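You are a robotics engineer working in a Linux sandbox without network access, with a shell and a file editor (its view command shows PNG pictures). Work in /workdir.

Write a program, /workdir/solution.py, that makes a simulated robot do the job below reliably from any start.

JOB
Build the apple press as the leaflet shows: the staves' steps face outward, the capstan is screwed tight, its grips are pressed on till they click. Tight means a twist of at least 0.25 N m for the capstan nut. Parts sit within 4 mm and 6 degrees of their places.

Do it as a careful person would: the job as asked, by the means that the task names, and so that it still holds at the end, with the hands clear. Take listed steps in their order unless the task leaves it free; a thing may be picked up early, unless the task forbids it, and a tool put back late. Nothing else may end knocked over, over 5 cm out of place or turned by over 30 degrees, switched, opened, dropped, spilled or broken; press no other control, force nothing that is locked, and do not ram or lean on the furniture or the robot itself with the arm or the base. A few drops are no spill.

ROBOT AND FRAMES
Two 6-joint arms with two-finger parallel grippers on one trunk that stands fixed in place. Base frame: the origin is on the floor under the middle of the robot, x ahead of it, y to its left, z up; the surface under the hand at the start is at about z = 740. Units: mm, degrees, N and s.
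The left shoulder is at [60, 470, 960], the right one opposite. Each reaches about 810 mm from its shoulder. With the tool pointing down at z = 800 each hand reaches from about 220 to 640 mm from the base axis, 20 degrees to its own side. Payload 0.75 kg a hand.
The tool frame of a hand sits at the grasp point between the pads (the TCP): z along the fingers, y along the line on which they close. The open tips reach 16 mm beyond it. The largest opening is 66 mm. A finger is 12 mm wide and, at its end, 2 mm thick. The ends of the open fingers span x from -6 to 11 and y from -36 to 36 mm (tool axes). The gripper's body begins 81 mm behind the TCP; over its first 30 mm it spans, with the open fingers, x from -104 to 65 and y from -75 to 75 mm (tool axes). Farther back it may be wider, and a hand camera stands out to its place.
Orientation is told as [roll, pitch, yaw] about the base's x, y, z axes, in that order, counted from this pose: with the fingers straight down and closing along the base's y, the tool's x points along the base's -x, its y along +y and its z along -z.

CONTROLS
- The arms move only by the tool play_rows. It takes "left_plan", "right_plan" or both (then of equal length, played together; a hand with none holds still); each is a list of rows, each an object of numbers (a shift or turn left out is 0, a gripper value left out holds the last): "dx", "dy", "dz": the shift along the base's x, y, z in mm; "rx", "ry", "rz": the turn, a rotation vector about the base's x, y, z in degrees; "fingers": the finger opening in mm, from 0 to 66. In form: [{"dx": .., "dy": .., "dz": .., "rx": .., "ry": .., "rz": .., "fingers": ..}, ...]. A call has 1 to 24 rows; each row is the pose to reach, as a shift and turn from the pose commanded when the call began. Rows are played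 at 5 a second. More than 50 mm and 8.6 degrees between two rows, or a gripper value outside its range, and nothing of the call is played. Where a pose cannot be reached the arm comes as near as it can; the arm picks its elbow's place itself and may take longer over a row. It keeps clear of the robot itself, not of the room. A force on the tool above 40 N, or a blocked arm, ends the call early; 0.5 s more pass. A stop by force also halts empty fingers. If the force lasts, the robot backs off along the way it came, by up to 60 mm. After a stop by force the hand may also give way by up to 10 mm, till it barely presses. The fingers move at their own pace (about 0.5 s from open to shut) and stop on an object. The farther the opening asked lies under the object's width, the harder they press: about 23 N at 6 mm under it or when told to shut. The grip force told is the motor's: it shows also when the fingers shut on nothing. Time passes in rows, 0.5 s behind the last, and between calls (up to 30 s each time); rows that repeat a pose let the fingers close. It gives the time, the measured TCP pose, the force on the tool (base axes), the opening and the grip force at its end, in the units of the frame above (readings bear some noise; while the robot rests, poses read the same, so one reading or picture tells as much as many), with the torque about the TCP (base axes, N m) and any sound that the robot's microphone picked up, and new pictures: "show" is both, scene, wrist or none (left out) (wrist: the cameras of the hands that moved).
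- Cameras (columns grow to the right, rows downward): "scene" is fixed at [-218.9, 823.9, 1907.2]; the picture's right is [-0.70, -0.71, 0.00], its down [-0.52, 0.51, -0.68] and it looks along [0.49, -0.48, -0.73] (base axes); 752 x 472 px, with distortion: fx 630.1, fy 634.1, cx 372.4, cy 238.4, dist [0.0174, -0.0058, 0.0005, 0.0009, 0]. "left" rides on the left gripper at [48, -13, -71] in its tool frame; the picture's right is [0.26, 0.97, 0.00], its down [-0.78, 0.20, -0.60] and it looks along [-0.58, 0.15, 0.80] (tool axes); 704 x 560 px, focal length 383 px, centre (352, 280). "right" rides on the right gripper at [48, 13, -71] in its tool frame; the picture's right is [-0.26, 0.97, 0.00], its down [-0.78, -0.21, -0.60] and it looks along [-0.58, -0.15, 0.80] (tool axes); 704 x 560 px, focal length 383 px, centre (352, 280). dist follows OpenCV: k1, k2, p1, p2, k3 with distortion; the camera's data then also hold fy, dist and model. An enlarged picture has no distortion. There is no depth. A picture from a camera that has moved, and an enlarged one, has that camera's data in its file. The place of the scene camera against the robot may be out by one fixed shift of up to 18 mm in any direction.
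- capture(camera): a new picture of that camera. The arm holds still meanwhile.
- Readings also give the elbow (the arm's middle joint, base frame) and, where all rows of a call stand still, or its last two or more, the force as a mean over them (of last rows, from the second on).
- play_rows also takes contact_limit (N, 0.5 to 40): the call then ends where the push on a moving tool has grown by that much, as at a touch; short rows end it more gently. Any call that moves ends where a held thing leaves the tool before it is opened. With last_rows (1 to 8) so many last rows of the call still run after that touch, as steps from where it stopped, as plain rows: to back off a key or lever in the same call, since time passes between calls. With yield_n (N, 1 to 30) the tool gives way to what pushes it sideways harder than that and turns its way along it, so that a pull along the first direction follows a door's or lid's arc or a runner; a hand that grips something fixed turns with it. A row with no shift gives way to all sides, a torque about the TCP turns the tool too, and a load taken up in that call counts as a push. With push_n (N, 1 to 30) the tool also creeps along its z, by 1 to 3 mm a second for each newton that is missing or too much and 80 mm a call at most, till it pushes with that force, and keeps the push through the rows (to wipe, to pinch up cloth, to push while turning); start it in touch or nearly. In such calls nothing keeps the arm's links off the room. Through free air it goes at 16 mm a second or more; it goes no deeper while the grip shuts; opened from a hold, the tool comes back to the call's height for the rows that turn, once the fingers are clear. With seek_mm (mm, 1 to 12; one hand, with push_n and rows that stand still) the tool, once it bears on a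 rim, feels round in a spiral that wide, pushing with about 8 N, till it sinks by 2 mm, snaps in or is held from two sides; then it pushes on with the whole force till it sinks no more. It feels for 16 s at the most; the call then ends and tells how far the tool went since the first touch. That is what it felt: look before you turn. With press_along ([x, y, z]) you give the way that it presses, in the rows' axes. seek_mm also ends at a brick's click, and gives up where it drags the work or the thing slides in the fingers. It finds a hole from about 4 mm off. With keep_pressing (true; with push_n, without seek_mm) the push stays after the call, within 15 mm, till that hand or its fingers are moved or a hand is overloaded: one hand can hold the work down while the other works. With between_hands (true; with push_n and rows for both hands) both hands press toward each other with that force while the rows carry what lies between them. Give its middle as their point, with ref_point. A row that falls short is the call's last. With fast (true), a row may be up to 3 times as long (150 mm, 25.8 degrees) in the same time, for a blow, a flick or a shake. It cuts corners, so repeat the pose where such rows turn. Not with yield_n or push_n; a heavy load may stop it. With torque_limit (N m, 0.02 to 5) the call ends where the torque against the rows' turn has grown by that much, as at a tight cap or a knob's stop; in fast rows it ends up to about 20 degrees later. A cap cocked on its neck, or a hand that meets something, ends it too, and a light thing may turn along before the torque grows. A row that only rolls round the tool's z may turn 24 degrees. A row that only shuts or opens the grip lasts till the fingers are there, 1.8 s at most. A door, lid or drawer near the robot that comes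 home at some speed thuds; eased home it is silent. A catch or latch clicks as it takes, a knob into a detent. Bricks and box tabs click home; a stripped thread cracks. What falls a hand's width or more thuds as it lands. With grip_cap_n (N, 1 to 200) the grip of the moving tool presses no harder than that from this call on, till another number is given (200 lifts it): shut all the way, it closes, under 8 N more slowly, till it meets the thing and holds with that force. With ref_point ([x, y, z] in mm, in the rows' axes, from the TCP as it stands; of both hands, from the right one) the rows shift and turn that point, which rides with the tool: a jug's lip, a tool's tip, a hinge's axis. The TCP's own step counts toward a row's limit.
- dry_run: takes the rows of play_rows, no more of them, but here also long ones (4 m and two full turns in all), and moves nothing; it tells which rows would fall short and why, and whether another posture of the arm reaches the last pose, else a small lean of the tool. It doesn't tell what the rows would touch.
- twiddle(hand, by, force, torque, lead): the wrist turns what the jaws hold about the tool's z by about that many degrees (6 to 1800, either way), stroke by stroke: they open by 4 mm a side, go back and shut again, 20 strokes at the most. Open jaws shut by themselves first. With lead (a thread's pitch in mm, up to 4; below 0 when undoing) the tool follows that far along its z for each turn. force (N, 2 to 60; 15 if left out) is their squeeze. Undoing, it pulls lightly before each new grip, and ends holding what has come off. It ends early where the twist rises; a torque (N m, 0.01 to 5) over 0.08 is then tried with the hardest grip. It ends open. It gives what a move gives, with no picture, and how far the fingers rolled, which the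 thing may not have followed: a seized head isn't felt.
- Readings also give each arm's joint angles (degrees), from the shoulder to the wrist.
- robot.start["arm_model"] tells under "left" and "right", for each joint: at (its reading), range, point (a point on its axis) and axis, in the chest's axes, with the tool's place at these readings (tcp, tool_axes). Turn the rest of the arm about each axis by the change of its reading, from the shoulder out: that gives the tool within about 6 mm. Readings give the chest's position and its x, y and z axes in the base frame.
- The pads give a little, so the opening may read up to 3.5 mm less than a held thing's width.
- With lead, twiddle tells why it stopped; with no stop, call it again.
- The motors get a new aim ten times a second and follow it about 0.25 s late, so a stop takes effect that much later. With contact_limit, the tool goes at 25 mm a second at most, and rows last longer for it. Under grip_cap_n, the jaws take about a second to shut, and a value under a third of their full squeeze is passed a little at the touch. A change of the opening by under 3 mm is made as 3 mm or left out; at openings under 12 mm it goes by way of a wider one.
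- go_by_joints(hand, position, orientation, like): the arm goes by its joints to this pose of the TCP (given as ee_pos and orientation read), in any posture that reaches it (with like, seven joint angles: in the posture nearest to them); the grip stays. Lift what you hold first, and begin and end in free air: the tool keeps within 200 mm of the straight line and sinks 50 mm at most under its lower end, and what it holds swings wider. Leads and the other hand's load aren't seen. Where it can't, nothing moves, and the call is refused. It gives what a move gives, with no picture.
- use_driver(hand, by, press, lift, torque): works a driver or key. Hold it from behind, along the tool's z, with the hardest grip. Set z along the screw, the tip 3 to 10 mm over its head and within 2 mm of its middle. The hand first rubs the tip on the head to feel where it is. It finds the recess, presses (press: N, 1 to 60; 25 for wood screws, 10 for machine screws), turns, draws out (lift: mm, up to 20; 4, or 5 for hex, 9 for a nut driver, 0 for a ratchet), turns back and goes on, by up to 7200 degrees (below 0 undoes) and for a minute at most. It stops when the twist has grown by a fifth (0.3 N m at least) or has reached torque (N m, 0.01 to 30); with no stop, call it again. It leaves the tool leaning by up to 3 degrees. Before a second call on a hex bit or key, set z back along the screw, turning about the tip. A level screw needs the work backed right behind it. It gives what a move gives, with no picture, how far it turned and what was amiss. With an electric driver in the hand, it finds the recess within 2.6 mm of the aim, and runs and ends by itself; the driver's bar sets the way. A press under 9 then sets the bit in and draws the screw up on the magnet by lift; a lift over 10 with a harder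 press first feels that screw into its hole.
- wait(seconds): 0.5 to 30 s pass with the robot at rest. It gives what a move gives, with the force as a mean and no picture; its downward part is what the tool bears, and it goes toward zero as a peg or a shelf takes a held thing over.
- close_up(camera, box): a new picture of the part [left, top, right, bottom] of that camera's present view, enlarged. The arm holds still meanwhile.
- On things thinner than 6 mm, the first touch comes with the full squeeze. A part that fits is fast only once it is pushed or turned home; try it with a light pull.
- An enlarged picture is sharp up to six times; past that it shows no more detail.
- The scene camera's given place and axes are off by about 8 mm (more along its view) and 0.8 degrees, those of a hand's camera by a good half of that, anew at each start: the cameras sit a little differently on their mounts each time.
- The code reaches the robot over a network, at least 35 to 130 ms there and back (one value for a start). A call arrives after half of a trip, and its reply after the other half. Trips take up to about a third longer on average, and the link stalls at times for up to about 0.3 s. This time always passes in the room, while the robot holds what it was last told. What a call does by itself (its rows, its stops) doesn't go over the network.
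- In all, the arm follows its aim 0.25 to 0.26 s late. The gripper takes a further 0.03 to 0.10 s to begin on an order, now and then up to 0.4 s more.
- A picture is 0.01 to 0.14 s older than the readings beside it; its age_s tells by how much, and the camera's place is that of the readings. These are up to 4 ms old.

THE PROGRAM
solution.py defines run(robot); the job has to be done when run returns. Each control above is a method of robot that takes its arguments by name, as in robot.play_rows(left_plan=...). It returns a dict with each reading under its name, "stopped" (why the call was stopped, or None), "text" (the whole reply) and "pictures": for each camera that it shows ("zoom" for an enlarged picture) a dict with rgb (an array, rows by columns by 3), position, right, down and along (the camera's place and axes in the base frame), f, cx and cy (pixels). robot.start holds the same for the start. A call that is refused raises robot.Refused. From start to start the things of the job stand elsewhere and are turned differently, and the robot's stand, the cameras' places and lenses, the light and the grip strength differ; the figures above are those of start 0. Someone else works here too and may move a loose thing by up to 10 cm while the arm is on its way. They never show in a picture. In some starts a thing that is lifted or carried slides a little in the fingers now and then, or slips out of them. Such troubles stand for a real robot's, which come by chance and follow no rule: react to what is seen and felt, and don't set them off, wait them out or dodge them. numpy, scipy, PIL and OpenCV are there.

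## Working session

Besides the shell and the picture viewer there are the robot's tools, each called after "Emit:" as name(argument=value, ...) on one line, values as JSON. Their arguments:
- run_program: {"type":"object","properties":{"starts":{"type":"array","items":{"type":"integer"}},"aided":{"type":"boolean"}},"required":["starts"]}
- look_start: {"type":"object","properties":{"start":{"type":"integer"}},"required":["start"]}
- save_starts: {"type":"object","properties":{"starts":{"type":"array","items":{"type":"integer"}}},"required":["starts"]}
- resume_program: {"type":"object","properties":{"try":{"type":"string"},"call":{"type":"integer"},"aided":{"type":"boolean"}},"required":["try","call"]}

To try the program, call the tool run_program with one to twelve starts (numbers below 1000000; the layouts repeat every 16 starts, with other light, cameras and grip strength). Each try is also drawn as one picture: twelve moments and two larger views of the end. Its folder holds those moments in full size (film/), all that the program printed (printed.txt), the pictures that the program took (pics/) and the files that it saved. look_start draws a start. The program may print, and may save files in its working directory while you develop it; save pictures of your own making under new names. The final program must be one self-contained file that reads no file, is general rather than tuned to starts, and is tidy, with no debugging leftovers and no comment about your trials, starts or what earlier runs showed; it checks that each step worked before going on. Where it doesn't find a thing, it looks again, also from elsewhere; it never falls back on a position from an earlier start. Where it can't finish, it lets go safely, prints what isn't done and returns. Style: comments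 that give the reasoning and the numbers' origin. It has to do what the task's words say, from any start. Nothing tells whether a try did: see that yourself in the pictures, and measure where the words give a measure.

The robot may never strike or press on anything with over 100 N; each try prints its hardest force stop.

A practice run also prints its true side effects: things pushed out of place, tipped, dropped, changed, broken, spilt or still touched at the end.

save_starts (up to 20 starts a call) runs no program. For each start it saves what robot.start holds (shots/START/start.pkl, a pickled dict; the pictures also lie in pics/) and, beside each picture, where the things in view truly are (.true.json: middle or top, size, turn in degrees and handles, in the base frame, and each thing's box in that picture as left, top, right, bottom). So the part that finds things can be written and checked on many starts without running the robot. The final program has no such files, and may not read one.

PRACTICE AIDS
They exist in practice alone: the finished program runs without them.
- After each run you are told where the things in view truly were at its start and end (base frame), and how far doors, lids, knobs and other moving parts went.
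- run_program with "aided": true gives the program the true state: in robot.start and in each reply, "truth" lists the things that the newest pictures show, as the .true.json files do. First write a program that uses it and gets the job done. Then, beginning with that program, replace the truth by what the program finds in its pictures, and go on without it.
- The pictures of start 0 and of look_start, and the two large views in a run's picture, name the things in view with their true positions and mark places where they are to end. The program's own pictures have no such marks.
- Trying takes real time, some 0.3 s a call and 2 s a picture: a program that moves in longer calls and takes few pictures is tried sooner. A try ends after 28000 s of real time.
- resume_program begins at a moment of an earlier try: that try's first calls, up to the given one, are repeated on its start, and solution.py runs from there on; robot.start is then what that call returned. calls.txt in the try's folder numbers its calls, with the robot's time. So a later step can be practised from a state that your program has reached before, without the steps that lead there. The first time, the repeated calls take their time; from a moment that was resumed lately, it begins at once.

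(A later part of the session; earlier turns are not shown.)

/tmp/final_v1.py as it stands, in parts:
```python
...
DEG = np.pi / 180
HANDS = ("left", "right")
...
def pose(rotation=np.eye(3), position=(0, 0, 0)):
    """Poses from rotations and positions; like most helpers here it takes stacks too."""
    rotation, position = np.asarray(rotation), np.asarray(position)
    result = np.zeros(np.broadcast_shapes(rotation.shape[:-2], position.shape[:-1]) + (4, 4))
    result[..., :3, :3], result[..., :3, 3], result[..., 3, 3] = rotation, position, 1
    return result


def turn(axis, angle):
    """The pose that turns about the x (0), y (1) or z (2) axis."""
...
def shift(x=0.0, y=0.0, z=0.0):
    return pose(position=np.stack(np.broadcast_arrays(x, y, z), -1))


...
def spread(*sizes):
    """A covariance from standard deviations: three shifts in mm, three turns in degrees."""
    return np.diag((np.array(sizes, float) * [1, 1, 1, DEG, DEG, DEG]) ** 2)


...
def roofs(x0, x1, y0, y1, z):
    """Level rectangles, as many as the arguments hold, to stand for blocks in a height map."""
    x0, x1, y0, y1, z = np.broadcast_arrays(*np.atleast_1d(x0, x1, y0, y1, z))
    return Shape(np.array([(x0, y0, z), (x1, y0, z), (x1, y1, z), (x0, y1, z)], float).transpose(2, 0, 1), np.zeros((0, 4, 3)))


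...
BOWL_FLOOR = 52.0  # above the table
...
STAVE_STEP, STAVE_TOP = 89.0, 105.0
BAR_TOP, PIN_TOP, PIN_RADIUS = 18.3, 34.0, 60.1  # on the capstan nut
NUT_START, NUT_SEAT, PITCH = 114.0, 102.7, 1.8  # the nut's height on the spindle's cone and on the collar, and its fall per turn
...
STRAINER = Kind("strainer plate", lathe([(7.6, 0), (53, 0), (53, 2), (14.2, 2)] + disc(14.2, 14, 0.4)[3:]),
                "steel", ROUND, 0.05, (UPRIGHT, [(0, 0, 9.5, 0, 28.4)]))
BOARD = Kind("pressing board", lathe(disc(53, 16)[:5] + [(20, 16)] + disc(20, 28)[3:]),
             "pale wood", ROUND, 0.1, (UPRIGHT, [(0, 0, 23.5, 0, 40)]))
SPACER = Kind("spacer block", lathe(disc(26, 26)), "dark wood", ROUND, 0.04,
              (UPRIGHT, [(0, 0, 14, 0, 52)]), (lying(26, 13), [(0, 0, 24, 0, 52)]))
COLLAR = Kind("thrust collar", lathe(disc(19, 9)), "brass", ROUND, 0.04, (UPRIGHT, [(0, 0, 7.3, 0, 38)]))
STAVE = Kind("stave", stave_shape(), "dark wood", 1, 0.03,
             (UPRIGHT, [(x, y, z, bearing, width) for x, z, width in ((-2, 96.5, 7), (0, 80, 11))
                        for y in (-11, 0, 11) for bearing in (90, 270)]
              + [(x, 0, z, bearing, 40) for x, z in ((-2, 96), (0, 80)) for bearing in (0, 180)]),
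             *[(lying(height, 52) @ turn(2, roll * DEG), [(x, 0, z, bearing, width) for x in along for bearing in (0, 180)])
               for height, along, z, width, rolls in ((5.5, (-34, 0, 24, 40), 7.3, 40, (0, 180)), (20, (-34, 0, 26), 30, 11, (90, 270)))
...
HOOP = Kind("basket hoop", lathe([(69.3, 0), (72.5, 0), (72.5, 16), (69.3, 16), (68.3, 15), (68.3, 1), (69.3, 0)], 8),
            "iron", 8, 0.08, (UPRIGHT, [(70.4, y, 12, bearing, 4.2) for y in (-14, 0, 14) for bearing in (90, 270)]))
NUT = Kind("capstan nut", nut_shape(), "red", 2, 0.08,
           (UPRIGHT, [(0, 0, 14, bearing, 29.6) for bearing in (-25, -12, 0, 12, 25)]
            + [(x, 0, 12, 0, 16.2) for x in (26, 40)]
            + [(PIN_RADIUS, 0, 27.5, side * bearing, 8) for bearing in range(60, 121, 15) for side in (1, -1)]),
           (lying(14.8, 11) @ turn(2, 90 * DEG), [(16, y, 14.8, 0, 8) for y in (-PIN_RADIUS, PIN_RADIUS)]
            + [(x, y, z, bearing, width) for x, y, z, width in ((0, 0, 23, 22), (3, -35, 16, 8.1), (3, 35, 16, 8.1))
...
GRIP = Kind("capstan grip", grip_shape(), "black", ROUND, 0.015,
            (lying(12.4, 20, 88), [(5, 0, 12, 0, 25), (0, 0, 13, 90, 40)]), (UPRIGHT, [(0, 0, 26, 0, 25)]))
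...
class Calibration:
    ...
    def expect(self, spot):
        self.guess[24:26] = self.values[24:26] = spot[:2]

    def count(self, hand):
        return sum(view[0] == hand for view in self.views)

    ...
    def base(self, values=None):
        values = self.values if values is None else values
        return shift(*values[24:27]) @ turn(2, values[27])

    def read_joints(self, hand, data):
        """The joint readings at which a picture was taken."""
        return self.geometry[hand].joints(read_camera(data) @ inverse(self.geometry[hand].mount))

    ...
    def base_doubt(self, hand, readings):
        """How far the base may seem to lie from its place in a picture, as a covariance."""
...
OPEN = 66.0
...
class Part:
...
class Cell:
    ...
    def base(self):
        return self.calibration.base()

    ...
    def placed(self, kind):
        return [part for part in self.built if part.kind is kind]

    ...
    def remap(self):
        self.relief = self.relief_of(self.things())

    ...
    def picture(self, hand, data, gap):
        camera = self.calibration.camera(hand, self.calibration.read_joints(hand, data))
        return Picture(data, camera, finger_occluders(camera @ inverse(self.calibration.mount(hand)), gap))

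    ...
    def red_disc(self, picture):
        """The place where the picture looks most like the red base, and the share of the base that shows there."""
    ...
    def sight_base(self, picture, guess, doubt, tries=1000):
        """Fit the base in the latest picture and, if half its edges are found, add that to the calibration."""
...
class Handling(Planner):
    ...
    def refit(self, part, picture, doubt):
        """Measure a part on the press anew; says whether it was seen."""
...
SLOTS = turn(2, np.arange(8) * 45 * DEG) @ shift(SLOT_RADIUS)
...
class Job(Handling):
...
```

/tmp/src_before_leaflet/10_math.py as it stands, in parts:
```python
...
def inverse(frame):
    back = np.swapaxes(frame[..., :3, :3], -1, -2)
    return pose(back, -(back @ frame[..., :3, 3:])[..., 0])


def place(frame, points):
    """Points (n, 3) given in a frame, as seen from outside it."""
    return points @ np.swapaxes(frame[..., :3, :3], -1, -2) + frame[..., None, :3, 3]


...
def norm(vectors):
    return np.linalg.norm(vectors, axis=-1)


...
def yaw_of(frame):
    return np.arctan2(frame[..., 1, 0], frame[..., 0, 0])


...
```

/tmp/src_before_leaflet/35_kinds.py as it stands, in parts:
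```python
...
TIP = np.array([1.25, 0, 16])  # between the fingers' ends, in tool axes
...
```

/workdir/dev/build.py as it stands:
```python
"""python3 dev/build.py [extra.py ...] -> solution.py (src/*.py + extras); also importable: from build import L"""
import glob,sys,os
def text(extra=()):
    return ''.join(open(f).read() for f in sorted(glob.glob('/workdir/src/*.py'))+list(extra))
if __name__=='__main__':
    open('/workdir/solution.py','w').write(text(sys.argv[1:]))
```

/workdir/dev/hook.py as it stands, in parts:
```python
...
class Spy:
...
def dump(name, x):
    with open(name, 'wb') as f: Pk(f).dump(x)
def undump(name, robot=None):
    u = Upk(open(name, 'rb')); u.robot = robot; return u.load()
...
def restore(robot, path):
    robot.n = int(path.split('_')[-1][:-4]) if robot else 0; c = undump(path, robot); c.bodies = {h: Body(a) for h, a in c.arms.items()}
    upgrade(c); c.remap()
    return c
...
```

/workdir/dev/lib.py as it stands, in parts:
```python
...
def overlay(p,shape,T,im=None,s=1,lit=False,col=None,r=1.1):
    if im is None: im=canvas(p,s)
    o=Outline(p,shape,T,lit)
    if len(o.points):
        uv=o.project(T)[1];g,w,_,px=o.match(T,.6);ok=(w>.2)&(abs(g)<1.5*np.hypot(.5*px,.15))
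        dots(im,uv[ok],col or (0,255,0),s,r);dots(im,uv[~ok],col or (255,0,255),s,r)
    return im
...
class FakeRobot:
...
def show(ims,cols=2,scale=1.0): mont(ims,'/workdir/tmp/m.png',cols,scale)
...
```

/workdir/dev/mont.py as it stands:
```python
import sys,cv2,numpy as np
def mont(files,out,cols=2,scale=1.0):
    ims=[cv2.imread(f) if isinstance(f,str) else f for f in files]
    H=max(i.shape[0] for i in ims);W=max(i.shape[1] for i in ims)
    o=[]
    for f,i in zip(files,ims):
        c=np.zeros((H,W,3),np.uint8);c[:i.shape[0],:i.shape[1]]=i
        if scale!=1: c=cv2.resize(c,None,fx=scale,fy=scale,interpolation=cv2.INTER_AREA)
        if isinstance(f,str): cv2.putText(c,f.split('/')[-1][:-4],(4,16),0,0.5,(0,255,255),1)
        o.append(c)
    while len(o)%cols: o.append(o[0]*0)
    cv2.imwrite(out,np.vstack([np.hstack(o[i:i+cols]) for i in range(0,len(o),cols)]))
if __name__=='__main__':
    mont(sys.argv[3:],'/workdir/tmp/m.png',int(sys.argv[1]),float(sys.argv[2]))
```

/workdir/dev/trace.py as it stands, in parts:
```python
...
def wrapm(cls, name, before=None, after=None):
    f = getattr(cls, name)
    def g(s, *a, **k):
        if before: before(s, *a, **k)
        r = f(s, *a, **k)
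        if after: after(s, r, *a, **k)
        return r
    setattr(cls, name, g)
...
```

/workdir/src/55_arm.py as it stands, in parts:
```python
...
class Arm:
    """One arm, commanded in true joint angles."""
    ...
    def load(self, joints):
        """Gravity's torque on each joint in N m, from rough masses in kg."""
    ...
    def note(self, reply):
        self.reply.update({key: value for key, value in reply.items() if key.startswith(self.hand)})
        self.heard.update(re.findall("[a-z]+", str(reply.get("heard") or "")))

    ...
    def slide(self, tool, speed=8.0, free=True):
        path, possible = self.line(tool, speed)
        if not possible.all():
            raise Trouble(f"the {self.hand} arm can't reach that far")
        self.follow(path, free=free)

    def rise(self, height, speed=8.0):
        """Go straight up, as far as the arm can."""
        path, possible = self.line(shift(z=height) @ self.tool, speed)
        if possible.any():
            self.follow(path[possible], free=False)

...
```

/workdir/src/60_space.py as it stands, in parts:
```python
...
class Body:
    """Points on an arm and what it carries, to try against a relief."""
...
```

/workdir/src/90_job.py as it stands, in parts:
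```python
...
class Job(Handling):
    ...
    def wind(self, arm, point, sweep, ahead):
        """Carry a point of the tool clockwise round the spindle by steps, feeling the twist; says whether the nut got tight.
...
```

View /workdir/tmp/m.png

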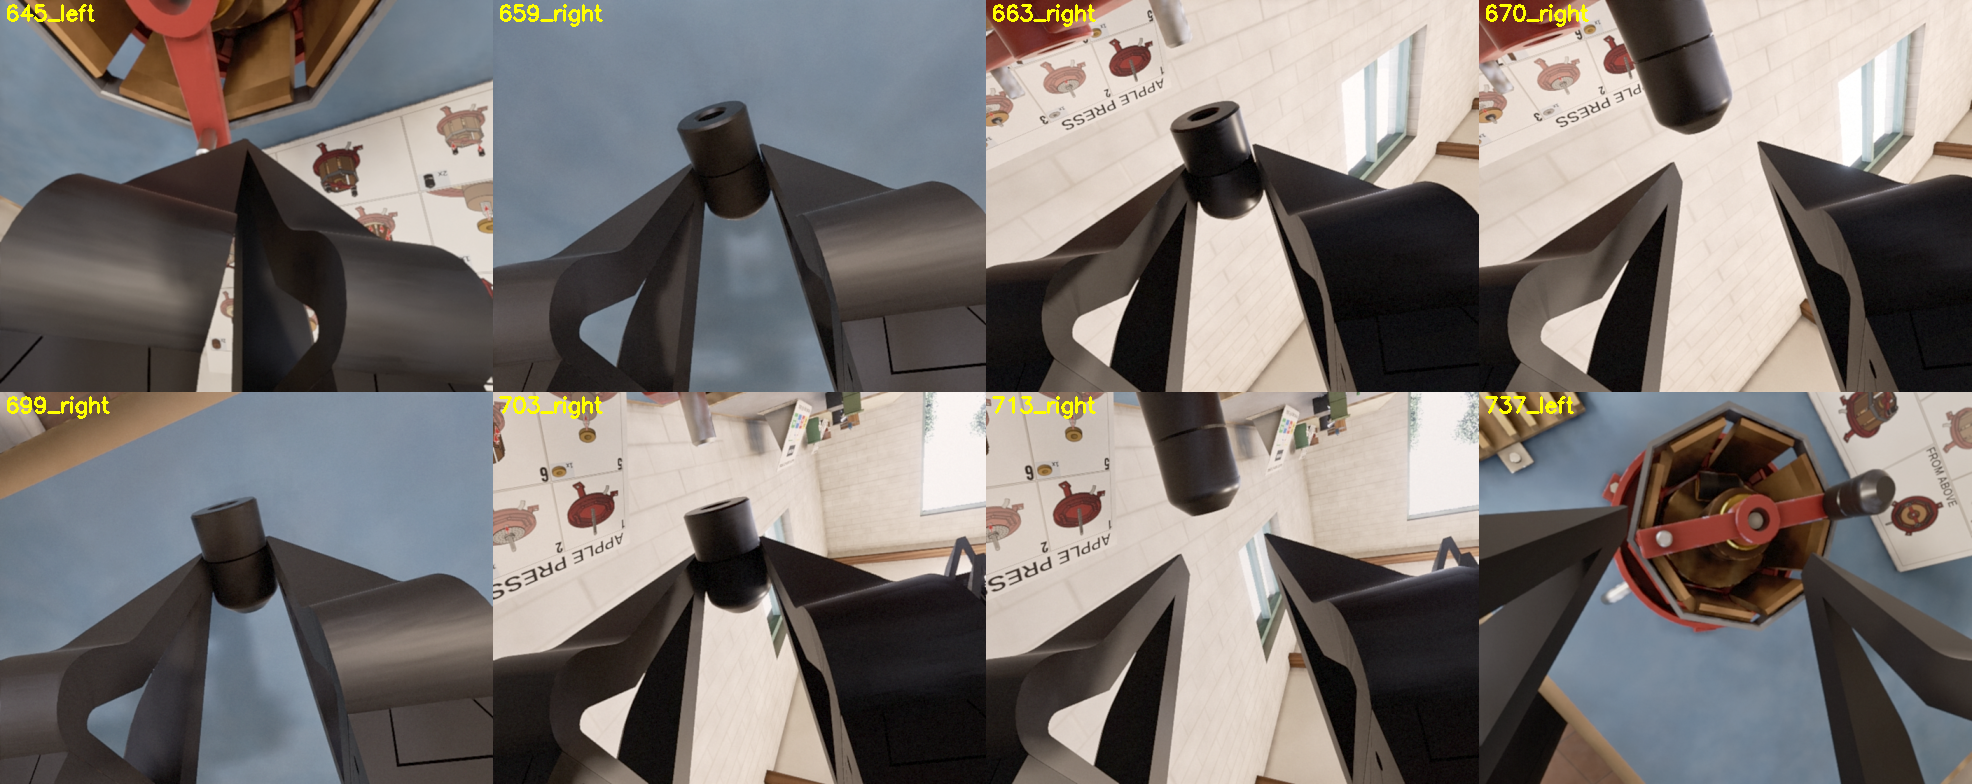

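```bash
cd /workdir; for n in 663_right 670_right 689_right 703_right 713_right 737_left; do python3 -c "
import json;d=json.load(open('runs/047_start99/pics/$n.json'));print('$n',{k:d[k] for k in ('position','along','down')})"; done; cat > /tmp/e.py <<'E'
import cv2,glob,numpy as np
ims=[]
for n in ('670_right','689_right','703_right','737_left'):
    im=cv2.imread(f'/workdir/runs/047_start99/pics/{n}.png'); im=(255*(im/255.)**.7).astype(np.uint8); cv2.putText(im,n,(5,20),0,.7,(0,255,255),2); ims.append(im)
cv2.imwrite('/workdir/tmp/m.png',np.vstack([np.hstack(ims[:2]),np.hstack(ims[2:])]))
E
dev/x /tmp/e.py
```

```text
663_right {'position': [351.2, 127.0, 927.9], 'along': [0.681, 0.4671, 0.5639], 'down': [-0.2924, -0.5325, 0.7943]}
670_right {'position': [352.9, 129.5, 930.7], 'along': [0.686, 0.4585, 0.5649], 'down': [-0.3012, -0.5278, 0.7942]}
689_right {'position': [279.6, -151.8, 880.1], 'along': [0.4435, -0.1649, -0.881], 'down': [0.8662, -0.1736, 0.4686]}
703_right {'position': [498.7, 53.6, 936.0], 'along': [0.3885, 0.8371, 0.3851], 'down': [0.0229, -0.4265, 0.9042]}
713_right {'position': [498.0, 53.0, 942.8], 'along': [0.3763, 0.8485, 0.3719], 'down': [0.0328, -0.4133, 0.91]}
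737_left {'position': [412.1, 166.8, 1074.8], 'along': [0.1997, -0.2305, -0.9523], 'down': [-0.5584, -0.8254, 0.0827]}
```

View /workdir/tmp/m.png

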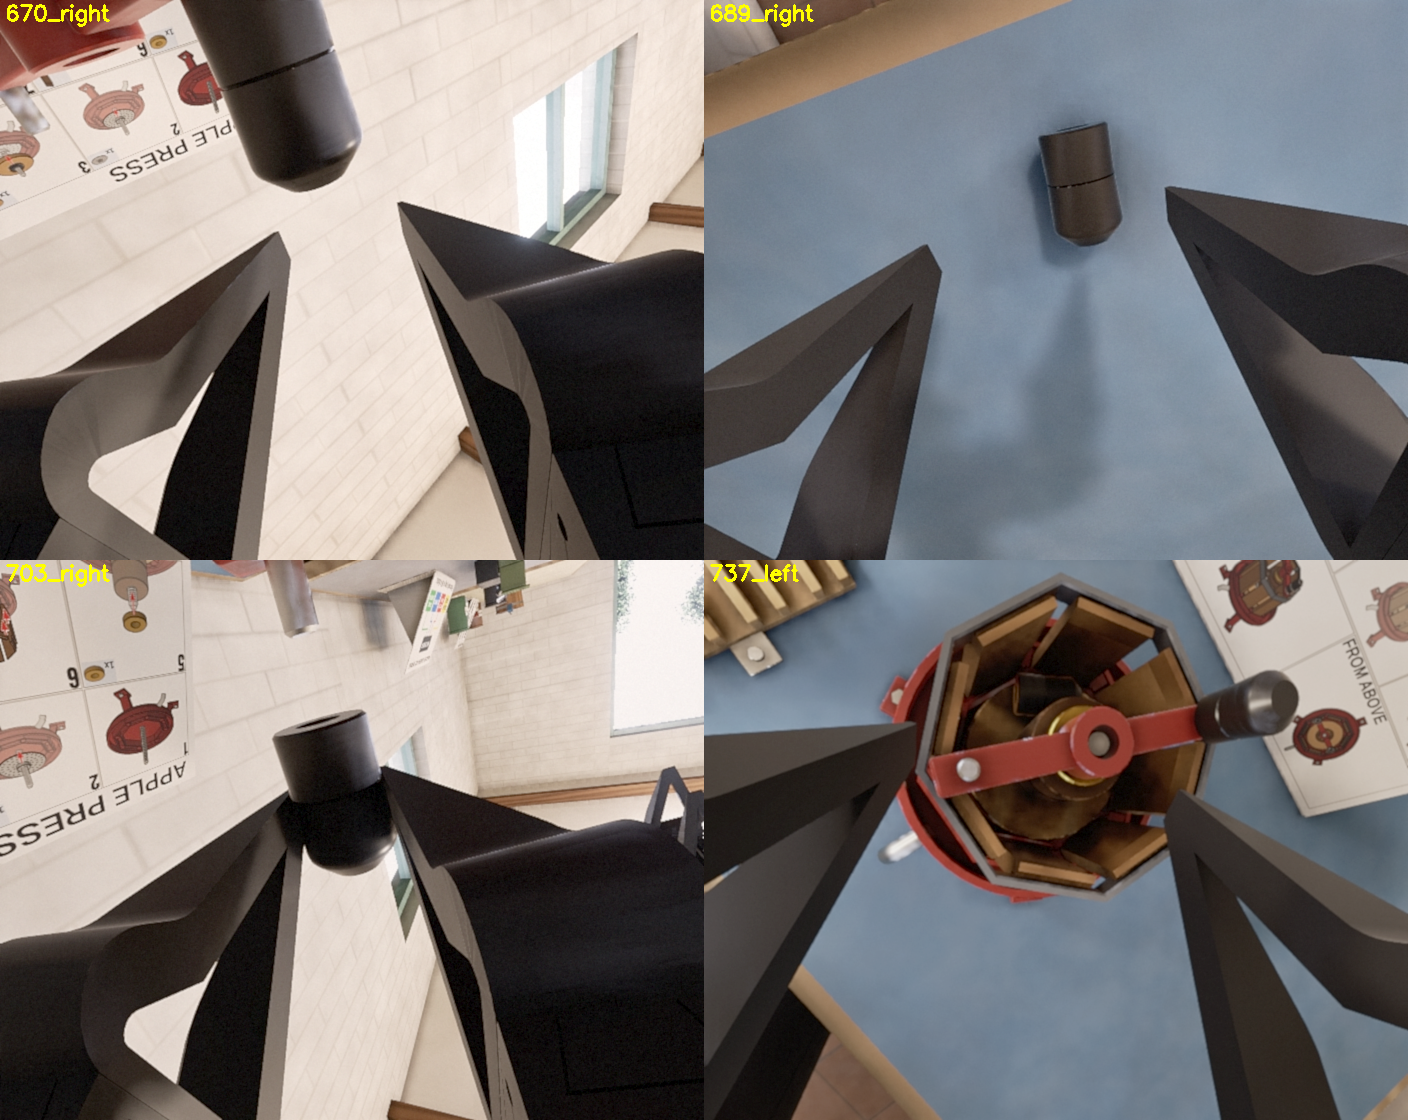

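```bash
cd /workdir; cat > dev/probe.py <<'E'
def run(robot):
    s = robot.start
    print(s.get('text'))
    robot.capture(camera='left'); robot.capture(camera='scene')
    robot.play_rows(left_plan=[dict(dz=20 * k) for k in range(1, 6)])
    robot.go_by_joints(hand='left', position=[340, 190, 1090], orientation=[0, 0, 0])
    robot.play_rows(left_plan=[dict(fingers=66)] * 3)
    r = robot.capture(camera='left')
    for t in r.get('truth', []):
        if 'capstan' in t['name']: print('TRUE', t['name'], t['centre'], t['yaw'], t.get('tilt'))
E
cp dev/probe.py solution.py
```

```text
(no output)
```

Emit:
resume_program(try="047_start99", call=653, aided=true)

```text
start 99: the program ran to its end; ended at 1620 s after 6 calls; force stops 0; side effects: none; picture: runs/048_start99/film.png
truly, at the start (base frame, mm): strainer plate middle [347.0, -44.0, 747.0], turned -94.0 degrees; pressing board middle [507.0, -55.0, 754.0], turned 114.0 degrees; spacer block middle [304.0, 179.0, 753.0], turned -30.0 degrees; spacer block middle [542.0, -262.0, 753.0], turned 38.0 degrees; thrust collar middle [362.0, 58.0, 744.0], turned 89.0 degrees; stave middle [296.0, 440.0, 798.0], turned -90.0 degrees; stave middle [296.0, 360.0, 798.0], turned -90.0 degrees; stave middle [342.0, 440.0, 798.0], turned -90.0 degrees; stave middle [342.0, 360.0, 798.0], turned -90.0 degrees; stave middle [388.0, 440.0, 798.0], turned -90.0 degrees; stave middle [388.0, 360.0, 798.0], turned -90.0 degrees; stave middle [434.0, 440.0, 798.0], turned -90.0 degrees; stave middle [434.0, 360.0, 798.0], turned -90.0 degrees; basket hoop middle [564.0, 416.0, 748.0], turned 41.0 degrees; capstan nut middle [346.0, -256.0, 757.0], turned -95.0 degrees; capstan grip middle [469.0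, -173.0, 753.0], turned 153.0 degrees
truly, at the end (base frame, mm): strainer plate middle [485.0, 150.0, 799.0], turned -81.0 degrees; pressing board middle [485.0, 150.0, 820.0], turned 82.0 degrees; spacer block middle [486.0, 149.0, 847.0], turned 136.0 degrees; spacer block middle [486.0, 150.0, 873.0], turned 136.0 degrees; thrust collar middle [486.0, 151.0, 890.0], turned -119.0 degrees; stave middle [485.0, 84.0, 844.0], turned 0.0 degrees; stave middle [438.0, 103.0, 844.0], turned -45.0 degrees; stave middle [419.0, 149.0, 845.0], turned -90.0 degrees; stave middle [531.0, 103.0, 844.0], turned 45.0 degrees; stave middle [486.0, 216.0, 844.0], turned 180.0 degrees; stave middle [438.0, 196.0, 844.0], turned -135.0 degrees; stave middle [532.0, 196.0, 845.0], turned 135.0 degrees; stave middle [551.0, 150.0, 845.0], turned 90.0 degrees; basket hoop middle [484.0, 150.0, 889.0], turned -45.0 degrees; capstan nut middle [485.0, 150.0, 912.0], turned 162.0 degrees; capstan grip middle [428.0, 169.0, 934.0], turned -138.0 degrees
taken
TRUE capstan nut [485.0, 150.0, 912.0] 162.0 0
TRUE capstan grip [428.0, 169.0, 934.0] -138.0 0
```

Emit:
resume_program(try="047_start99", call=668, aided=true)

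```text
start 99: the program ran to its end; ended at 1668 s after 6 calls; force stops 0; side effects: none; picture: runs/049_start99/film.png
truly, at the start (base frame, mm): strainer plate middle [347.0, -44.0, 747.0], turned -94.0 degrees; pressing board middle [507.0, -55.0, 754.0], turned 114.0 degrees; spacer block middle [304.0, 179.0, 753.0], turned -30.0 degrees; spacer block middle [542.0, -262.0, 753.0], turned 38.0 degrees; thrust collar middle [362.0, 58.0, 744.0], turned 89.0 degrees; stave middle [296.0, 440.0, 798.0], turned -90.0 degrees; stave middle [296.0, 360.0, 798.0], turned -90.0 degrees; stave middle [342.0, 440.0, 798.0], turned -90.0 degrees; stave middle [342.0, 360.0, 798.0], turned -90.0 degrees; stave middle [388.0, 440.0, 798.0], turned -90.0 degrees; stave middle [388.0, 360.0, 798.0], turned -90.0 degrees; stave middle [434.0, 440.0, 798.0], turned -90.0 degrees; stave middle [434.0, 360.0, 798.0], turned -90.0 degrees; basket hoop middle [564.0, 416.0, 748.0], turned 41.0 degrees; capstan nut middle [346.0, -256.0, 757.0], turned -95.0 degrees; capstan grip middle [469.0, -173.0, 753.0], turned 153.0 degrees
truly, at the end (base frame, mm): strainer plate middle [485.0, 150.0, 799.0], turned -81.0 degrees; pressing board middle [485.0, 150.0, 820.0], turned 82.0 degrees; spacer block middle [486.0, 149.0, 847.0], turned 136.0 degrees; spacer block middle [486.0, 150.0, 873.0], turned 136.0 degrees; thrust collar middle [486.0, 151.0, 890.0], turned -119.0 degrees; stave middle [485.0, 84.0, 844.0], turned 0.0 degrees; stave middle [438.0, 103.0, 844.0], turned -45.0 degrees; stave middle [419.0, 149.0, 845.0], turned -90.0 degrees; stave middle [531.0, 103.0, 844.0], turned 45.0 degrees; stave middle [486.0, 216.0, 844.0], turned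 180.0 degrees; stave middle [438.0, 196.0, 844.0], turned -135.0 degrees; stave middle [532.0, 196.0, 845.0], turned 135.0 degrees; stave middle [551.0, 150.0, 845.0], turned 90.0 degrees; basket hoop middle [484.0, 150.0, 889.0], turned -45.0 degrees; capstan nut middle [485.0, 150.0, 912.0], turned 162.0 degrees; capstan grip middle [428.0, 169.0, 934.0], turned -138.0 degrees
time: 1660.9
left_ee_pos: [414.7, 146.2, 942.5]
left_orientation: [-0.3, 40.6, -151.0]
left_contact_force: [-1.8, 1.3, -0.4]
left_ft_torque: [-0.33, 0.04, -0.29]
left_finger_gap: 0.0
left_grasp_force: 20.9
left_joint angles: [58.1, 24.7, 0.0, 87.6, -43.2, 71.7, -77.2]
left_elbow: [154.9, 318.1, 1207.9]
right_ee_pos: [372.4, -473.5, 1121.0]
right_orientation: [-2.7, -14.5, 2.6]
right_contact_force: [-0.8, 0.0, -0.7]
right_ft_torque: [-0.01, 0.0, 0.02]
right_finger_gap: 65.5
right_grasp_force: 0.0
right_joint angles: [0.8, -17.5, 0.0, 97.9, -2.3, 85.1, -1.6]
right_elbow: [26.9, -469.9, 1263.9]
left joints allow a turn about the tool's z of: [90.0, -250.0]
chest position: [-0.0, -0.1, 960.1]
chest axes: [[1.0, 0.0, 0.0], [0.0, 1.0, 0.0001], [0.0, -0.0001, 1.0]]
TRUE capstan nut [485.0, 150.0, 912.0] 162.0 0
TRUE capstan grip [428.0, 169.0, 934.0] -138.0 0
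```

```bash
cd /workdir; ls runs/048_start99 runs/048_start99/pics runs/049_start99/pics; cat runs/049_start99/printed.txt; tail -8 runs/049_start99/calls.txt
```

```text
runs/048_start99:
calls.txt
film
film.png
pics
printed.txt
solution.py

runs/048_start99/pics:
714_right.json
714_right.png
715_left.json
715_left.png
716_scene.json
716_scene.png
720_left.json
720_left.png

runs/049_start99/pics:
732_left.json
732_left.png
733_scene.json
733_scene.png
737_left.json
737_left.png
time: 1660.9
left_ee_pos: [414.7, 146.2, 942.5]
left_orientation: [-0.3, 40.6, -151.0]
left_contact_force: [-1.8, 1.3, -0.4]
left_ft_torque: [-0.33, 0.04, -0.29]
left_finger_gap: 0.0
left_grasp_force: 20.9
left_joint angles: [58.1, 24.7, 0.0, 87.6, -43.2, 71.7, -77.2]
left_elbow: [154.9, 318.1, 1207.9]
right_ee_pos: [372.4, -473.5, 1121.0]
right_orientation: [-2.7, -14.5, 2.6]
right_contact_force: [-0.8, 0.0, -0.7]
right_ft_torque: [-0.01, 0.0, 0.02]
right_finger_gap: 65.5
right_grasp_force: 0.0
right_joint angles: [0.8, -17.5, 0.0, 97.9, -2.3, 85.1, -1.6]
right_elbow: [26.9, -469.9, 1263.9]
left joints allow a turn about the tool's z of: [90.0, -250.0]
chest position: [-0.0, -0.1, 960.1]
chest axes: [[1.0, 0.0, 0.0], [0.0, 1.0, 0.0001], [0.0, -0.0001, 1.0]]
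TRUE capstan nut [485.0, 150.0, 912.0] 162.0 0
TRUE capstan grip [428.0, 169.0, 934.0] -138.0 0
667 1659.3 s play_rows
668 1660.9 s play_rows
669 1661.0 s capture
670 1661.1 s capture
671 1662.8 s play_rows
672 1665.3 s go_by_joints
673 1667.8 s play_rows
674 1667.9 s capture
```

```bash
cd /workdir; cat > dev/rebuild.py <<'E'
"""Job state from a final-build run's saved pictures: rebuild(run, nut_yaw) with everything built."""
from lib import *
import json,os
def saved(run):
    out=[]
    for f in sorted(glob.glob(f'/workdir/runs/{run}/pics/*.png'),key=lambda f:int(os.path.basename(f).split('_')[0])):
        n,h=os.path.basename(f)[:-4].split('_')
        if h in HANDS: out.append((int(n),h,f))
    return out
def data_of(f):
    d=json.load(open(f[:-4]+'.json')); d['rgb']=cv2.imread(f)[...,::-1].copy(); return d
def rebuild(run,yaw):
    n=int(run.split('start')[1]); rb=Spy(type('R',(),dict(start=FakeRobot(n).start,Refused=Exception))()); c=Job(rb); cal=c.calibration
    for k,h,f in [s for s in saved(run) if s[0]>2][:26]:
        d=data_of(f); c.shots.append((h,d,OPEN)); p=c.picture(*c.shots[-1]); good=cal.count(h)
        if good>=9: continue
        guess,doubt=c.base,cal.base_doubt(h,cal.read_joints(h,d))
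        if not good:
            spot,share=c.red_disc(p)
            if share<.25: continue
            guess,doubt=pose(guess[:3,:3],np.r_[spot[:2],guess[2,3]]),spread(8,8,16,3.5,3.5,7)
            if not cal.views: cal.expect(spot)
        print(k,h,any(c.sight_base(p,guess,doubt,t) for t in (1500,6000)),end='; ')
    c.rack=c.base@shift(-120,250,-BOWL_FLOOR); c.within_reach=c.tight=True
    c.blocks=c.easel=roofs(c.base[0,3]+230,1000,-900,850,c.table+290)
    c.built=[Part(k,shift(z=z)) for k,z in ((STRAINER,0),(BOARD,14),(SPACER,42),(SPACER,68),(COLLAR,94))]+[Part(STAVE,s) for s in SLOTS]+[Part(HOOP,shift(z=STAVE_STEP))]
    nut=shift(z=NUT_SEAT)@turn(2,yaw*DEG); c.built+=[Part(NUT,nut)]+[Part(GRIP,nut@shift(x,0,BAR_TOP)) for x in (PIN_RADIUS,-PIN_RADIUS)]; c.clicked=2
    c.remap(); return c
if __name__=='__main__':
    c=rebuild(sys.argv[1],float(sys.argv[2])); print(c.base, c.calibration.values[:6]/DEG)
    k,h,f=saved(sys.argv[1])[-1]; p=c.picture(h,data_of(f),OPEN); print(c.refit(c.placed(NUT)[0],p,spread(1,1,1,1,1,3)),c.placed(NUT)[0].frame)
    c.shots=deque(maxlen=60); dump('/workdir/tmp/ck_%s.pkl'%sys.argv[3],c)
E
sed -n 30,80p dev/lib.py | grep -n 'hook\|def ' ; dev/x rebuild.py 047_start99 162 0668
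```

```text
3:exec(compile(open('/workdir/dev/hook.py').read(),'hook','exec'))
4:def ck(path):
7:def _ck(path):
11:def show(ims,cols=2,scale=1.0): mont(ims,'/workdir/tmp/m.png',cols,scale)
13:    def __init__(s,x0,x1,y0,y1,size=480,title=''):
15:        def ticks(a,b):
21:    def px(s,x,y): return (int((x-s.b[0])/(s.b[1]-s.b[0])*s.n),int((s.b[3]-y)/(s.b[3]-s.b[2])*s.n))
22:    def dot(s,x,y,col=(0,0,0),r=2): cv2.circle(s.im,s.px(x,y),r,col,-1,cv2.LINE_AA)
24:def pics(run,c,lo=0,hi=1e9,gap=66):
31:def calls_pics(run,c,lo=0,hi=1e9,gap=66):
40:def relim(c,x0=150,x1=1000,y0=-700,y1=750,s=.6):
8 left True; 12 left True; 17 left True; 21 left True; 24 left True; 26 left True; 29 left True; 36 right True; 42 right True; 46 right True; 52 right True; 56 right True; 58 right True; 60 right True; 64 right False; 71 left False; 78 right False; 82 right False; 85 left False; 89 left False; 93 left False; 95 left False; 104 left False; 108 left False; 118 left True; 121 left True; [[  1.    -0.     0.   487.41]
 [  0.     1.     0.   149.84]
 [  0.     0.     1.   793.3 ]
 [  0.     0.     0.     1.  ]] [ 0.38 -0.08 -0.16 -1.07 -0.33  0.02]
True [[ -0.95  -0.32  -0.01  -1.27]
 [  0.32  -0.95  -0.01  -0.99]
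 [ -0.01  -0.01   1.   102.97]
 [  0.     0.     0.     1.  ]]
```

```bash
cd /workdir; cat > dev/r.py <<'E'
def run(robot):
    robot = Spy(robot); c = restore(robot, '/workdir/tmp/ck_0668.pkl')
    for a in c.arms.values(): a.note(robot.start); a.anchored = False
    c.away = {'right'}; arm = c.arms['left']
    def see(tag):
        r = robot.capture(camera='left'); tip = place(inverse(c.base) @ arm.tool, TIP[None])[0]
        print(tag, 'tip r %.1f b %.1f z %.1f' % (norm(tip[:2]), np.arctan2(tip[1], tip[0]) / DEG % 360, tip[2] - NUT_SEAT), arm.reply['left_contact_force'], c.heard,
              [(t['name'][8:], t['centre'], t['yaw'], t.get('tilt')) for t in r.get('truth', []) if 'capstan' in t['name']])
    _play = Arm.play
    def play(s, *a, **k): _play(s, *a, **k); see('play')
    Arm.play = play
    wrapm(Arm, 'felt', after=lambda s, r, point, aim: print('     felt', r.round(1), ((aim - s.joints) / DEG).round(1)))
    see('start'); print(arm.tool)
    start = arm.tool
    print('tight', c.wind(arm, TIP, 35 * DEG, 8 * DEG))
    arm.slide(start, 4, free=False)
    for k in range(4): arm.rise(10)
E
python3 dev/build.py dev/hook.py dev/trace.py dev/r.py
```

```text
(no output)
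```

Emit:
resume_program(try="047_start99", call=668, aided=true)

```text
start 99: the program ran to its end; ended at 1679 s after 20 calls; force stops 0; side effects: none; picture: runs/050_start99/film.png
truly, at the start (base frame, mm): strainer plate middle [347.0, -44.0, 747.0], turned -94.0 degrees; pressing board middle [507.0, -55.0, 754.0], turned 114.0 degrees; spacer block middle [304.0, 179.0, 753.0], turned -30.0 degrees; spacer block middle [542.0, -262.0, 753.0], turned 38.0 degrees; thrust collar middle [362.0, 58.0, 744.0], turned 89.0 degrees; stave middle [296.0, 440.0, 798.0], turned -90.0 degrees; stave middle [296.0, 360.0, 798.0], turned -90.0 degrees; stave middle [342.0, 440.0, 798.0], turned -90.0 degrees; stave middle [342.0, 360.0, 798.0], turned -90.0 degrees; stave middle [388.0, 440.0, 798.0], turned -90.0 degrees; stave middle [388.0, 360.0, 798.0], turned -90.0 degrees; stave middle [434.0, 440.0, 798.0], turned -90.0 degrees; stave middle [434.0, 360.0, 798.0], turned -90.0 degrees; basket hoop middle [564.0, 416.0, 748.0], turned 41.0 degrees; capstan nut middle [346.0, -256.0, 757.0], turned -95.0 degrees; capstan grip middle [469.0, -173.0, 753.0], turned 153.0 degrees
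truly, at the end (base frame, mm): strainer plate middle [485.0, 150.0, 799.0], turned -81.0 degrees; pressing board middle [485.0, 150.0, 820.0], turned 82.0 degrees; spacer block middle [486.0, 149.0, 847.0], turned 136.0 degrees; spacer block middle [486.0, 150.0, 873.0], turned 136.0 degrees; thrust collar middle [486.0, 151.0, 890.0], turned -119.0 degrees; stave middle [485.0, 84.0, 844.0], turned 0.0 degrees; stave middle [438.0, 103.0, 844.0], turned -45.0 degrees; stave middle [419.0, 149.0, 845.0], turned -90.0 degrees; stave middle [531.0, 103.0, 844.0], turned 45.0 degrees; stave middle [486.0, 216.0, 844.0], turned 180.0 degrees; stave middle [438.0, 196.0, 844.0], turned -135.0 degrees; stave middle [532.0, 196.0, 845.0], turned 135.0 degrees; stave middle [551.0, 150.0, 845.0], turned 90.0 degrees; basket hoop middle [484.0, 150.0, 889.0], turned -45.0 degrees; capstan nut middle [485.0, 150.0, 912.0], turned 158.0 degrees; capstan grip middle [429.0, 172.0, 934.0], turned -142.0 degrees
start tip r 62.8 b 178.2 z 34.0 [-1.8, 1.3, -0.4] set() [('nut', [485.0, 150.0, 912.0], 162.0, 0), ('grip', [428.0, 169.0, 934.0], -138.0, 0)]
[[  0.67   0.5    0.55 414.96]
 [  0.39  -0.87   0.31 146.21]
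 [  0.64   0.01  -0.77 941.54]
 [  0.     0.     0.     1.  ]]
play tip r 66.2 b 176.8 z 33.8 [0.6, -6.4, 0.4] set() [('nut', [485.0, 150.0, 912.0], 161.0, 0), ('grip', [428.0, 170.0, 934.0], -139.0, 0)]
     felt [-1.6  6.   0.3] [ 0.9  0.   0.2  0.5  0.7 -0.1]
play tip r 65.6 b 175.2 z 33.8 [-5.8, -6.1, -0.4] set() [('nut', [485.0, 150.0, 912.0], 159.0, 0), ('grip', [429.0, 171.0, 934.0], -141.0, 0)]
     felt [0.8 8.8 0.6] [ 1.8  0.1  0.2  0.8  0.9 -0.1]
play tip r 65.9 b 174.3 z 33.8 [-10.1, -7.0, -1.5] set() [('nut', [485.0, 150.0, 912.0], 158.0, 0), ('grip', [429.0, 172.0, 934.0], -142.0, 0)]
     felt [2.6 9.9 2. ] [ 2.3  0.3 -0.1  1.1  1.  -0.2]
play tip r 66.4 b 174.6 z 33.6 [-0.6, 0.0, -2.7] set() [('nut', [485.0, 150.0, 912.0], 158.0, 0), ('grip', [429.0, 172.0, 934.0], -142.0, 0)]
     push [0. 0. 0.] [-0.6, 0.0, -2.7] [421.3 156.  929.6] set()
    #678 wind True
tight True
play tip r 61.7 b 178.3 z 34.6 [1.0, 0.1, -1.5] set() [('nut', [485.0, 150.0, 912.0], 158.0, 0), ('grip', [429.0, 172.0, 934.0], -142.0, 0)]
play tip r 61.3 b 179.1 z 44.8 [0.4, 0.8, -0.9] set() [('nut', [485.0, 150.0, 912.0], 158.0, 0), ('grip', [429.0, 172.0, 934.0], -142.0, 0)]
play tip r 60.9 b 179.8 z 55.2 [0.7, -1.5, -0.9] set() [('nut', [485.0, 150.0, 912.0], 158.0, 0), ('grip', [429.0, 172.0, 934.0], -142.0, 0)]
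play tip r 60.7 b 180.7 z 64.8 [5.5, -10.2, 1.5] set() [('nut', [485.0, 150.0, 912.0], 158.0, 0), ('grip', [429.0, 172.0, 934.0], -142.0, 0)]
play tip r 60.3 b 181.8 z 74.7 [3.8, -8.7, 1.3] set() [('nut', [485.0, 150.0, 912.0], 158.0, 0), ('grip', [429.0, 172.0, 934.0], -142.0, 0)]
```

```bash
cd /workdir; cat > dev/probe.py <<'E'
def run(robot):
    print(robot.start.get('text'))
    r = robot.capture(camera='left')
    for t in r.get('truth', []):
        if 'capstan' in t['name']: print('TRUE', t['name'], t['centre'], t['yaw'], t.get('tilt'))
E
cp dev/probe.py solution.py
```

```text
(no output)
```

Emit:
resume_program(try="047_start99", call=673, aided=true)

```text
start 99: the program ran to its end; ended at 1670 s after 1 calls; force stops 0; side effects: cider grip0 is still touched; picture: runs/051_start99/film.png
truly, at the start (base frame, mm): strainer plate middle [347.0, -44.0, 747.0], turned -94.0 degrees; pressing board middle [507.0, -55.0, 754.0], turned 114.0 degrees; spacer block middle [304.0, 179.0, 753.0], turned -30.0 degrees; spacer block middle [542.0, -262.0, 753.0], turned 38.0 degrees; thrust collar middle [362.0, 58.0, 744.0], turned 89.0 degrees; stave middle [296.0, 440.0, 798.0], turned -90.0 degrees; stave middle [296.0, 360.0, 798.0], turned -90.0 degrees; stave middle [342.0, 440.0, 798.0], turned -90.0 degrees; stave middle [342.0, 360.0, 798.0], turned -90.0 degrees; stave middle [388.0, 440.0, 798.0], turned -90.0 degrees; stave middle [388.0, 360.0, 798.0], turned -90.0 degrees; stave middle [434.0, 440.0, 798.0], turned -90.0 degrees; stave middle [434.0, 360.0, 798.0], turned -90.0 degrees; basket hoop middle [564.0, 416.0, 748.0], turned 41.0 degrees; capstan nut middle [346.0, -256.0, 757.0], turned -95.0 degrees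; capstan grip middle [469.0, -173.0, 753.0], turned 153.0 degrees
truly, at the end (base frame, mm): strainer plate middle [485.0, 150.0, 799.0], turned -81.0 degrees; pressing board middle [485.0, 150.0, 820.0], turned 82.0 degrees; spacer block middle [486.0, 149.0, 847.0], turned 136.0 degrees; spacer block middle [486.0, 150.0, 873.0], turned 136.0 degrees; thrust collar middle [486.0, 151.0, 890.0], turned -119.0 degrees; stave middle [485.0, 84.0, 844.0], turned 0.0 degrees; stave middle [438.0, 103.0, 844.0], turned -45.0 degrees; stave middle [419.0, 149.0, 845.0], turned -90.0 degrees; stave middle [531.0, 103.0, 844.0], turned 45.0 degrees; stave middle [486.0, 216.0, 844.0], turned 180.0 degrees; stave middle [438.0, 196.0, 844.0], turned -135.0 degrees; stave middle [532.0, 196.0, 845.0], turned 135.0 degrees; stave middle [551.0, 150.0, 845.0], turned 90.0 degrees; basket hoop middle [484.0, 150.0, 889.0], turned -45.0 degrees; capstan nut middle [485.0, 150.0, 912.0], turned 161.0 degrees; capstan grip middle [428.0, 169.0, 934.0], turned -136.0 degrees
time: 1669.8
left_ee_pos: [415.1, 146.9, 942.2]
left_orientation: [-1.6, 40.6, -150.0]
left_contact_force: [-9.4, 12.4, -0.4]
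left_ft_torque: [0.31, 0.0, 0.25]
left_finger_gap: 0.0
left_grasp_force: 21.4
left_joint angles: [58.0, 25.8, 0.0, 85.8, -42.6, 74.0, -77.2]
left_elbow: [157.9, 314.1, 1203.9]
right_ee_pos: [372.4, -473.4, 1121.0]
right_orientation: [-2.7, -14.5, 2.6]
right_contact_force: [-0.7, 0.0, -0.6]
right_ft_torque: [-0.01, 0.0, 0.02]
right_finger_gap: 65.5
right_grasp_force: 0.0
right_joint angles: [0.8, -17.5, 0.0, 97.9, -2.3, 85.1, -1.6]
right_elbow: [26.9, -469.9, 1263.9]
left joints allow a turn about the tool's z of: [90.0, -250.0]
chest position: [-0.1, 0.2, 960.1]
chest axes: [[1.0, 0.0, 0.0002], [0.0, 1.0, -0.0002], [-0.0002, 0.0002, 1.0]]
TRUE capstan nut [485.0, 150.0, 912.0] 161.0 0
TRUE capstan grip [428.0, 169.0, 934.0] -136.0 0
```

```bash
cd /workdir; cat > dev/probe.py <<'E'
def run(robot):
    for k in range(9):
        r = robot.play_rows(left_plan=[dict(dz=5)]); p = robot.capture(camera='left')
        print(r['left_ee_pos'], r['left_contact_force'], r.get('heard'), [(t['centre'], t['yaw'], t.get('tilt')) for t in p.get('truth', []) if 'capstan' in t['name']])
E
cp dev/probe.py solution.py
```

```text
(no output)
```

Emit:
resume_program(try="047_start99", call=673, aided=true)

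```text
start 99: the program ran to its end; ended at 1678 s after 18 calls; force stops 0; side effects: cider grip0 is still touched; picture: runs/052_start99/film.png
truly, at the start (base frame, mm): strainer plate middle [347.0, -44.0, 747.0], turned -94.0 degrees; pressing board middle [507.0, -55.0, 754.0], turned 114.0 degrees; spacer block middle [304.0, 179.0, 753.0], turned -30.0 degrees; spacer block middle [542.0, -262.0, 753.0], turned 38.0 degrees; thrust collar middle [362.0, 58.0, 744.0], turned 89.0 degrees; stave middle [296.0, 440.0, 798.0], turned -90.0 degrees; stave middle [296.0, 360.0, 798.0], turned -90.0 degrees; stave middle [342.0, 440.0, 798.0], turned -90.0 degrees; stave middle [342.0, 360.0, 798.0], turned -90.0 degrees; stave middle [388.0, 440.0, 798.0], turned -90.0 degrees; stave middle [388.0, 360.0, 798.0], turned -90.0 degrees; stave middle [434.0, 440.0, 798.0], turned -90.0 degrees; stave middle [434.0, 360.0, 798.0], turned -90.0 degrees; basket hoop middle [564.0, 416.0, 748.0], turned 41.0 degrees; capstan nut middle [346.0, -256.0, 757.0], turned -95.0 degrees; capstan grip middle [469.0, -173.0, 753.0], turned 153.0 degrees
truly, at the end (base frame, mm): strainer plate middle [485.0, 150.0, 799.0], turned -81.0 degrees; pressing board middle [485.0, 150.0, 820.0], turned 82.0 degrees; spacer block middle [486.0, 149.0, 847.0], turned 136.0 degrees; spacer block middle [486.0, 150.0, 873.0], turned 136.0 degrees; thrust collar middle [486.0, 151.0, 890.0], turned -119.0 degrees; stave middle [485.0, 84.0, 844.0], turned 0.0 degrees; stave middle [438.0, 103.0, 844.0], turned -45.0 degrees; stave middle [419.0, 149.0, 845.0], turned -90.0 degrees; stave middle [531.0, 103.0, 844.0], turned 45.0 degrees; stave middle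 [486.0, 216.0, 844.0], turned 180.0 degrees; stave middle [438.0, 196.0, 844.0], turned -135.0 degrees; stave middle [532.0, 196.0, 845.0], turned 135.0 degrees; stave middle [551.0, 150.0, 845.0], turned 90.0 degrees; basket hoop middle [484.0, 150.0, 889.0], turned -45.0 degrees; capstan nut middle [485.0, 150.0, 912.0], turned 162.0 degrees; capstan grip middle [432.0, 159.0, 965.0], turned -145.0 degrees
[415.1, 146.6, 942.3] [-10.4, 17.2, 0.0] None [([485.0, 150.0, 912.0], 161.0, 0), ([428.0, 169.0, 934.0], -135.0, 0)]
[414.9, 146.5, 942.6] [-8.9, 19.4, -7.2] None [([485.0, 150.0, 912.0], 162.0, 0), ([428.0, 169.0, 934.0], -135.0, 0)]
[414.6, 146.5, 942.7] [-6.7, 20.1, -11.9] None [([485.0, 150.0, 912.0], 162.0, 0), ([428.0, 169.0, 934.0], -135.0, 0)]
[416.2, 142.0, 950.3] [-0.5, 3.4, -5.5] pop [([485.0, 150.0, 912.0], 162.0, 0), ([431.0, 164.0, 944.0], -143.0, 15)]
[416.9, 140.2, 955.2] [0.1, 1.6, -6.3] None [([485.0, 150.0, 912.0], 162.0, 0), ([432.0, 162.0, 948.0], -146.0, 13)]
[416.7, 139.6, 959.6] [0.0, 1.2, -6.9] None [([485.0, 150.0, 912.0], 162.0, 0), ([432.0, 161.0, 950.0], -146.0, 13)]
[417.0, 139.2, 964.8] [0.7, 0.3, -6.6] None [([485.0, 150.0, 912.0], 162.0, 0), ([432.0, 161.0, 955.0], -146.0, 13)]
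[417.6, 137.9, 970.4] [-0.3, 1.6, -7.2] None [([485.0, 150.0, 912.0], 162.0, 0), ([433.0, 160.0, 960.0], -145.0, 14)]
[417.5, 137.9, 975.4] [-0.3, 0.3, -6.6] None [([485.0, 150.0, 912.0], 162.0, 0), ([432.0, 159.0, 965.0], -145.0, 14)]
```

```bash
cd /workdir; cat > /tmp/e.py <<'E'
from rebuild import *
c=undump('/workdir/tmp/ck_0668.pkl'); c.bodies={h:Body(a) for h,a in c.arms.items()}
S={n:(h,f) for n,h,f in saved('047_start99')}
grips=c.placed(GRIP); c.built=[p for p in c.built if p.kind is not GRIP]; nut=c.placed(NUT)[0]; c.remap(); ims=[]
for n,gap,y0,d in ((625,0,170,spread(.5,.5,2,1,1,10)),(645,0,160,spread(.5,.5,2,1,1,10)),(663,24,None,spread(2,2,2,1,1,2.5)),(703,24,None,spread(2,2,2,1,1,2.5))):
    h,f=S[n]; p=c.picture(h,data_of(f),gap)
    if y0: nut.frame=shift(z=NUT_SEAT)@turn(2,y0*DEG)
    ok=c.refit(nut,p,d); print(n,ok,nut.frame[:3,3],yaw_of(nut.frame)/DEG)
    ims.append(overlay(p,NUT.shape,c.base@nut.frame))
show(ims,2,.8)
E
dev/x /tmp/e.py
```

```text
625 False [  0.    0.  102.7] 170.0
645 True [ -0.35  -0.49 103.1 ] 161.7896152128654
663 True [ -0.02   1.14 102.56] 161.373658004884
703 True [ -1.06   0.88 102.69] 162.28337094143714
```

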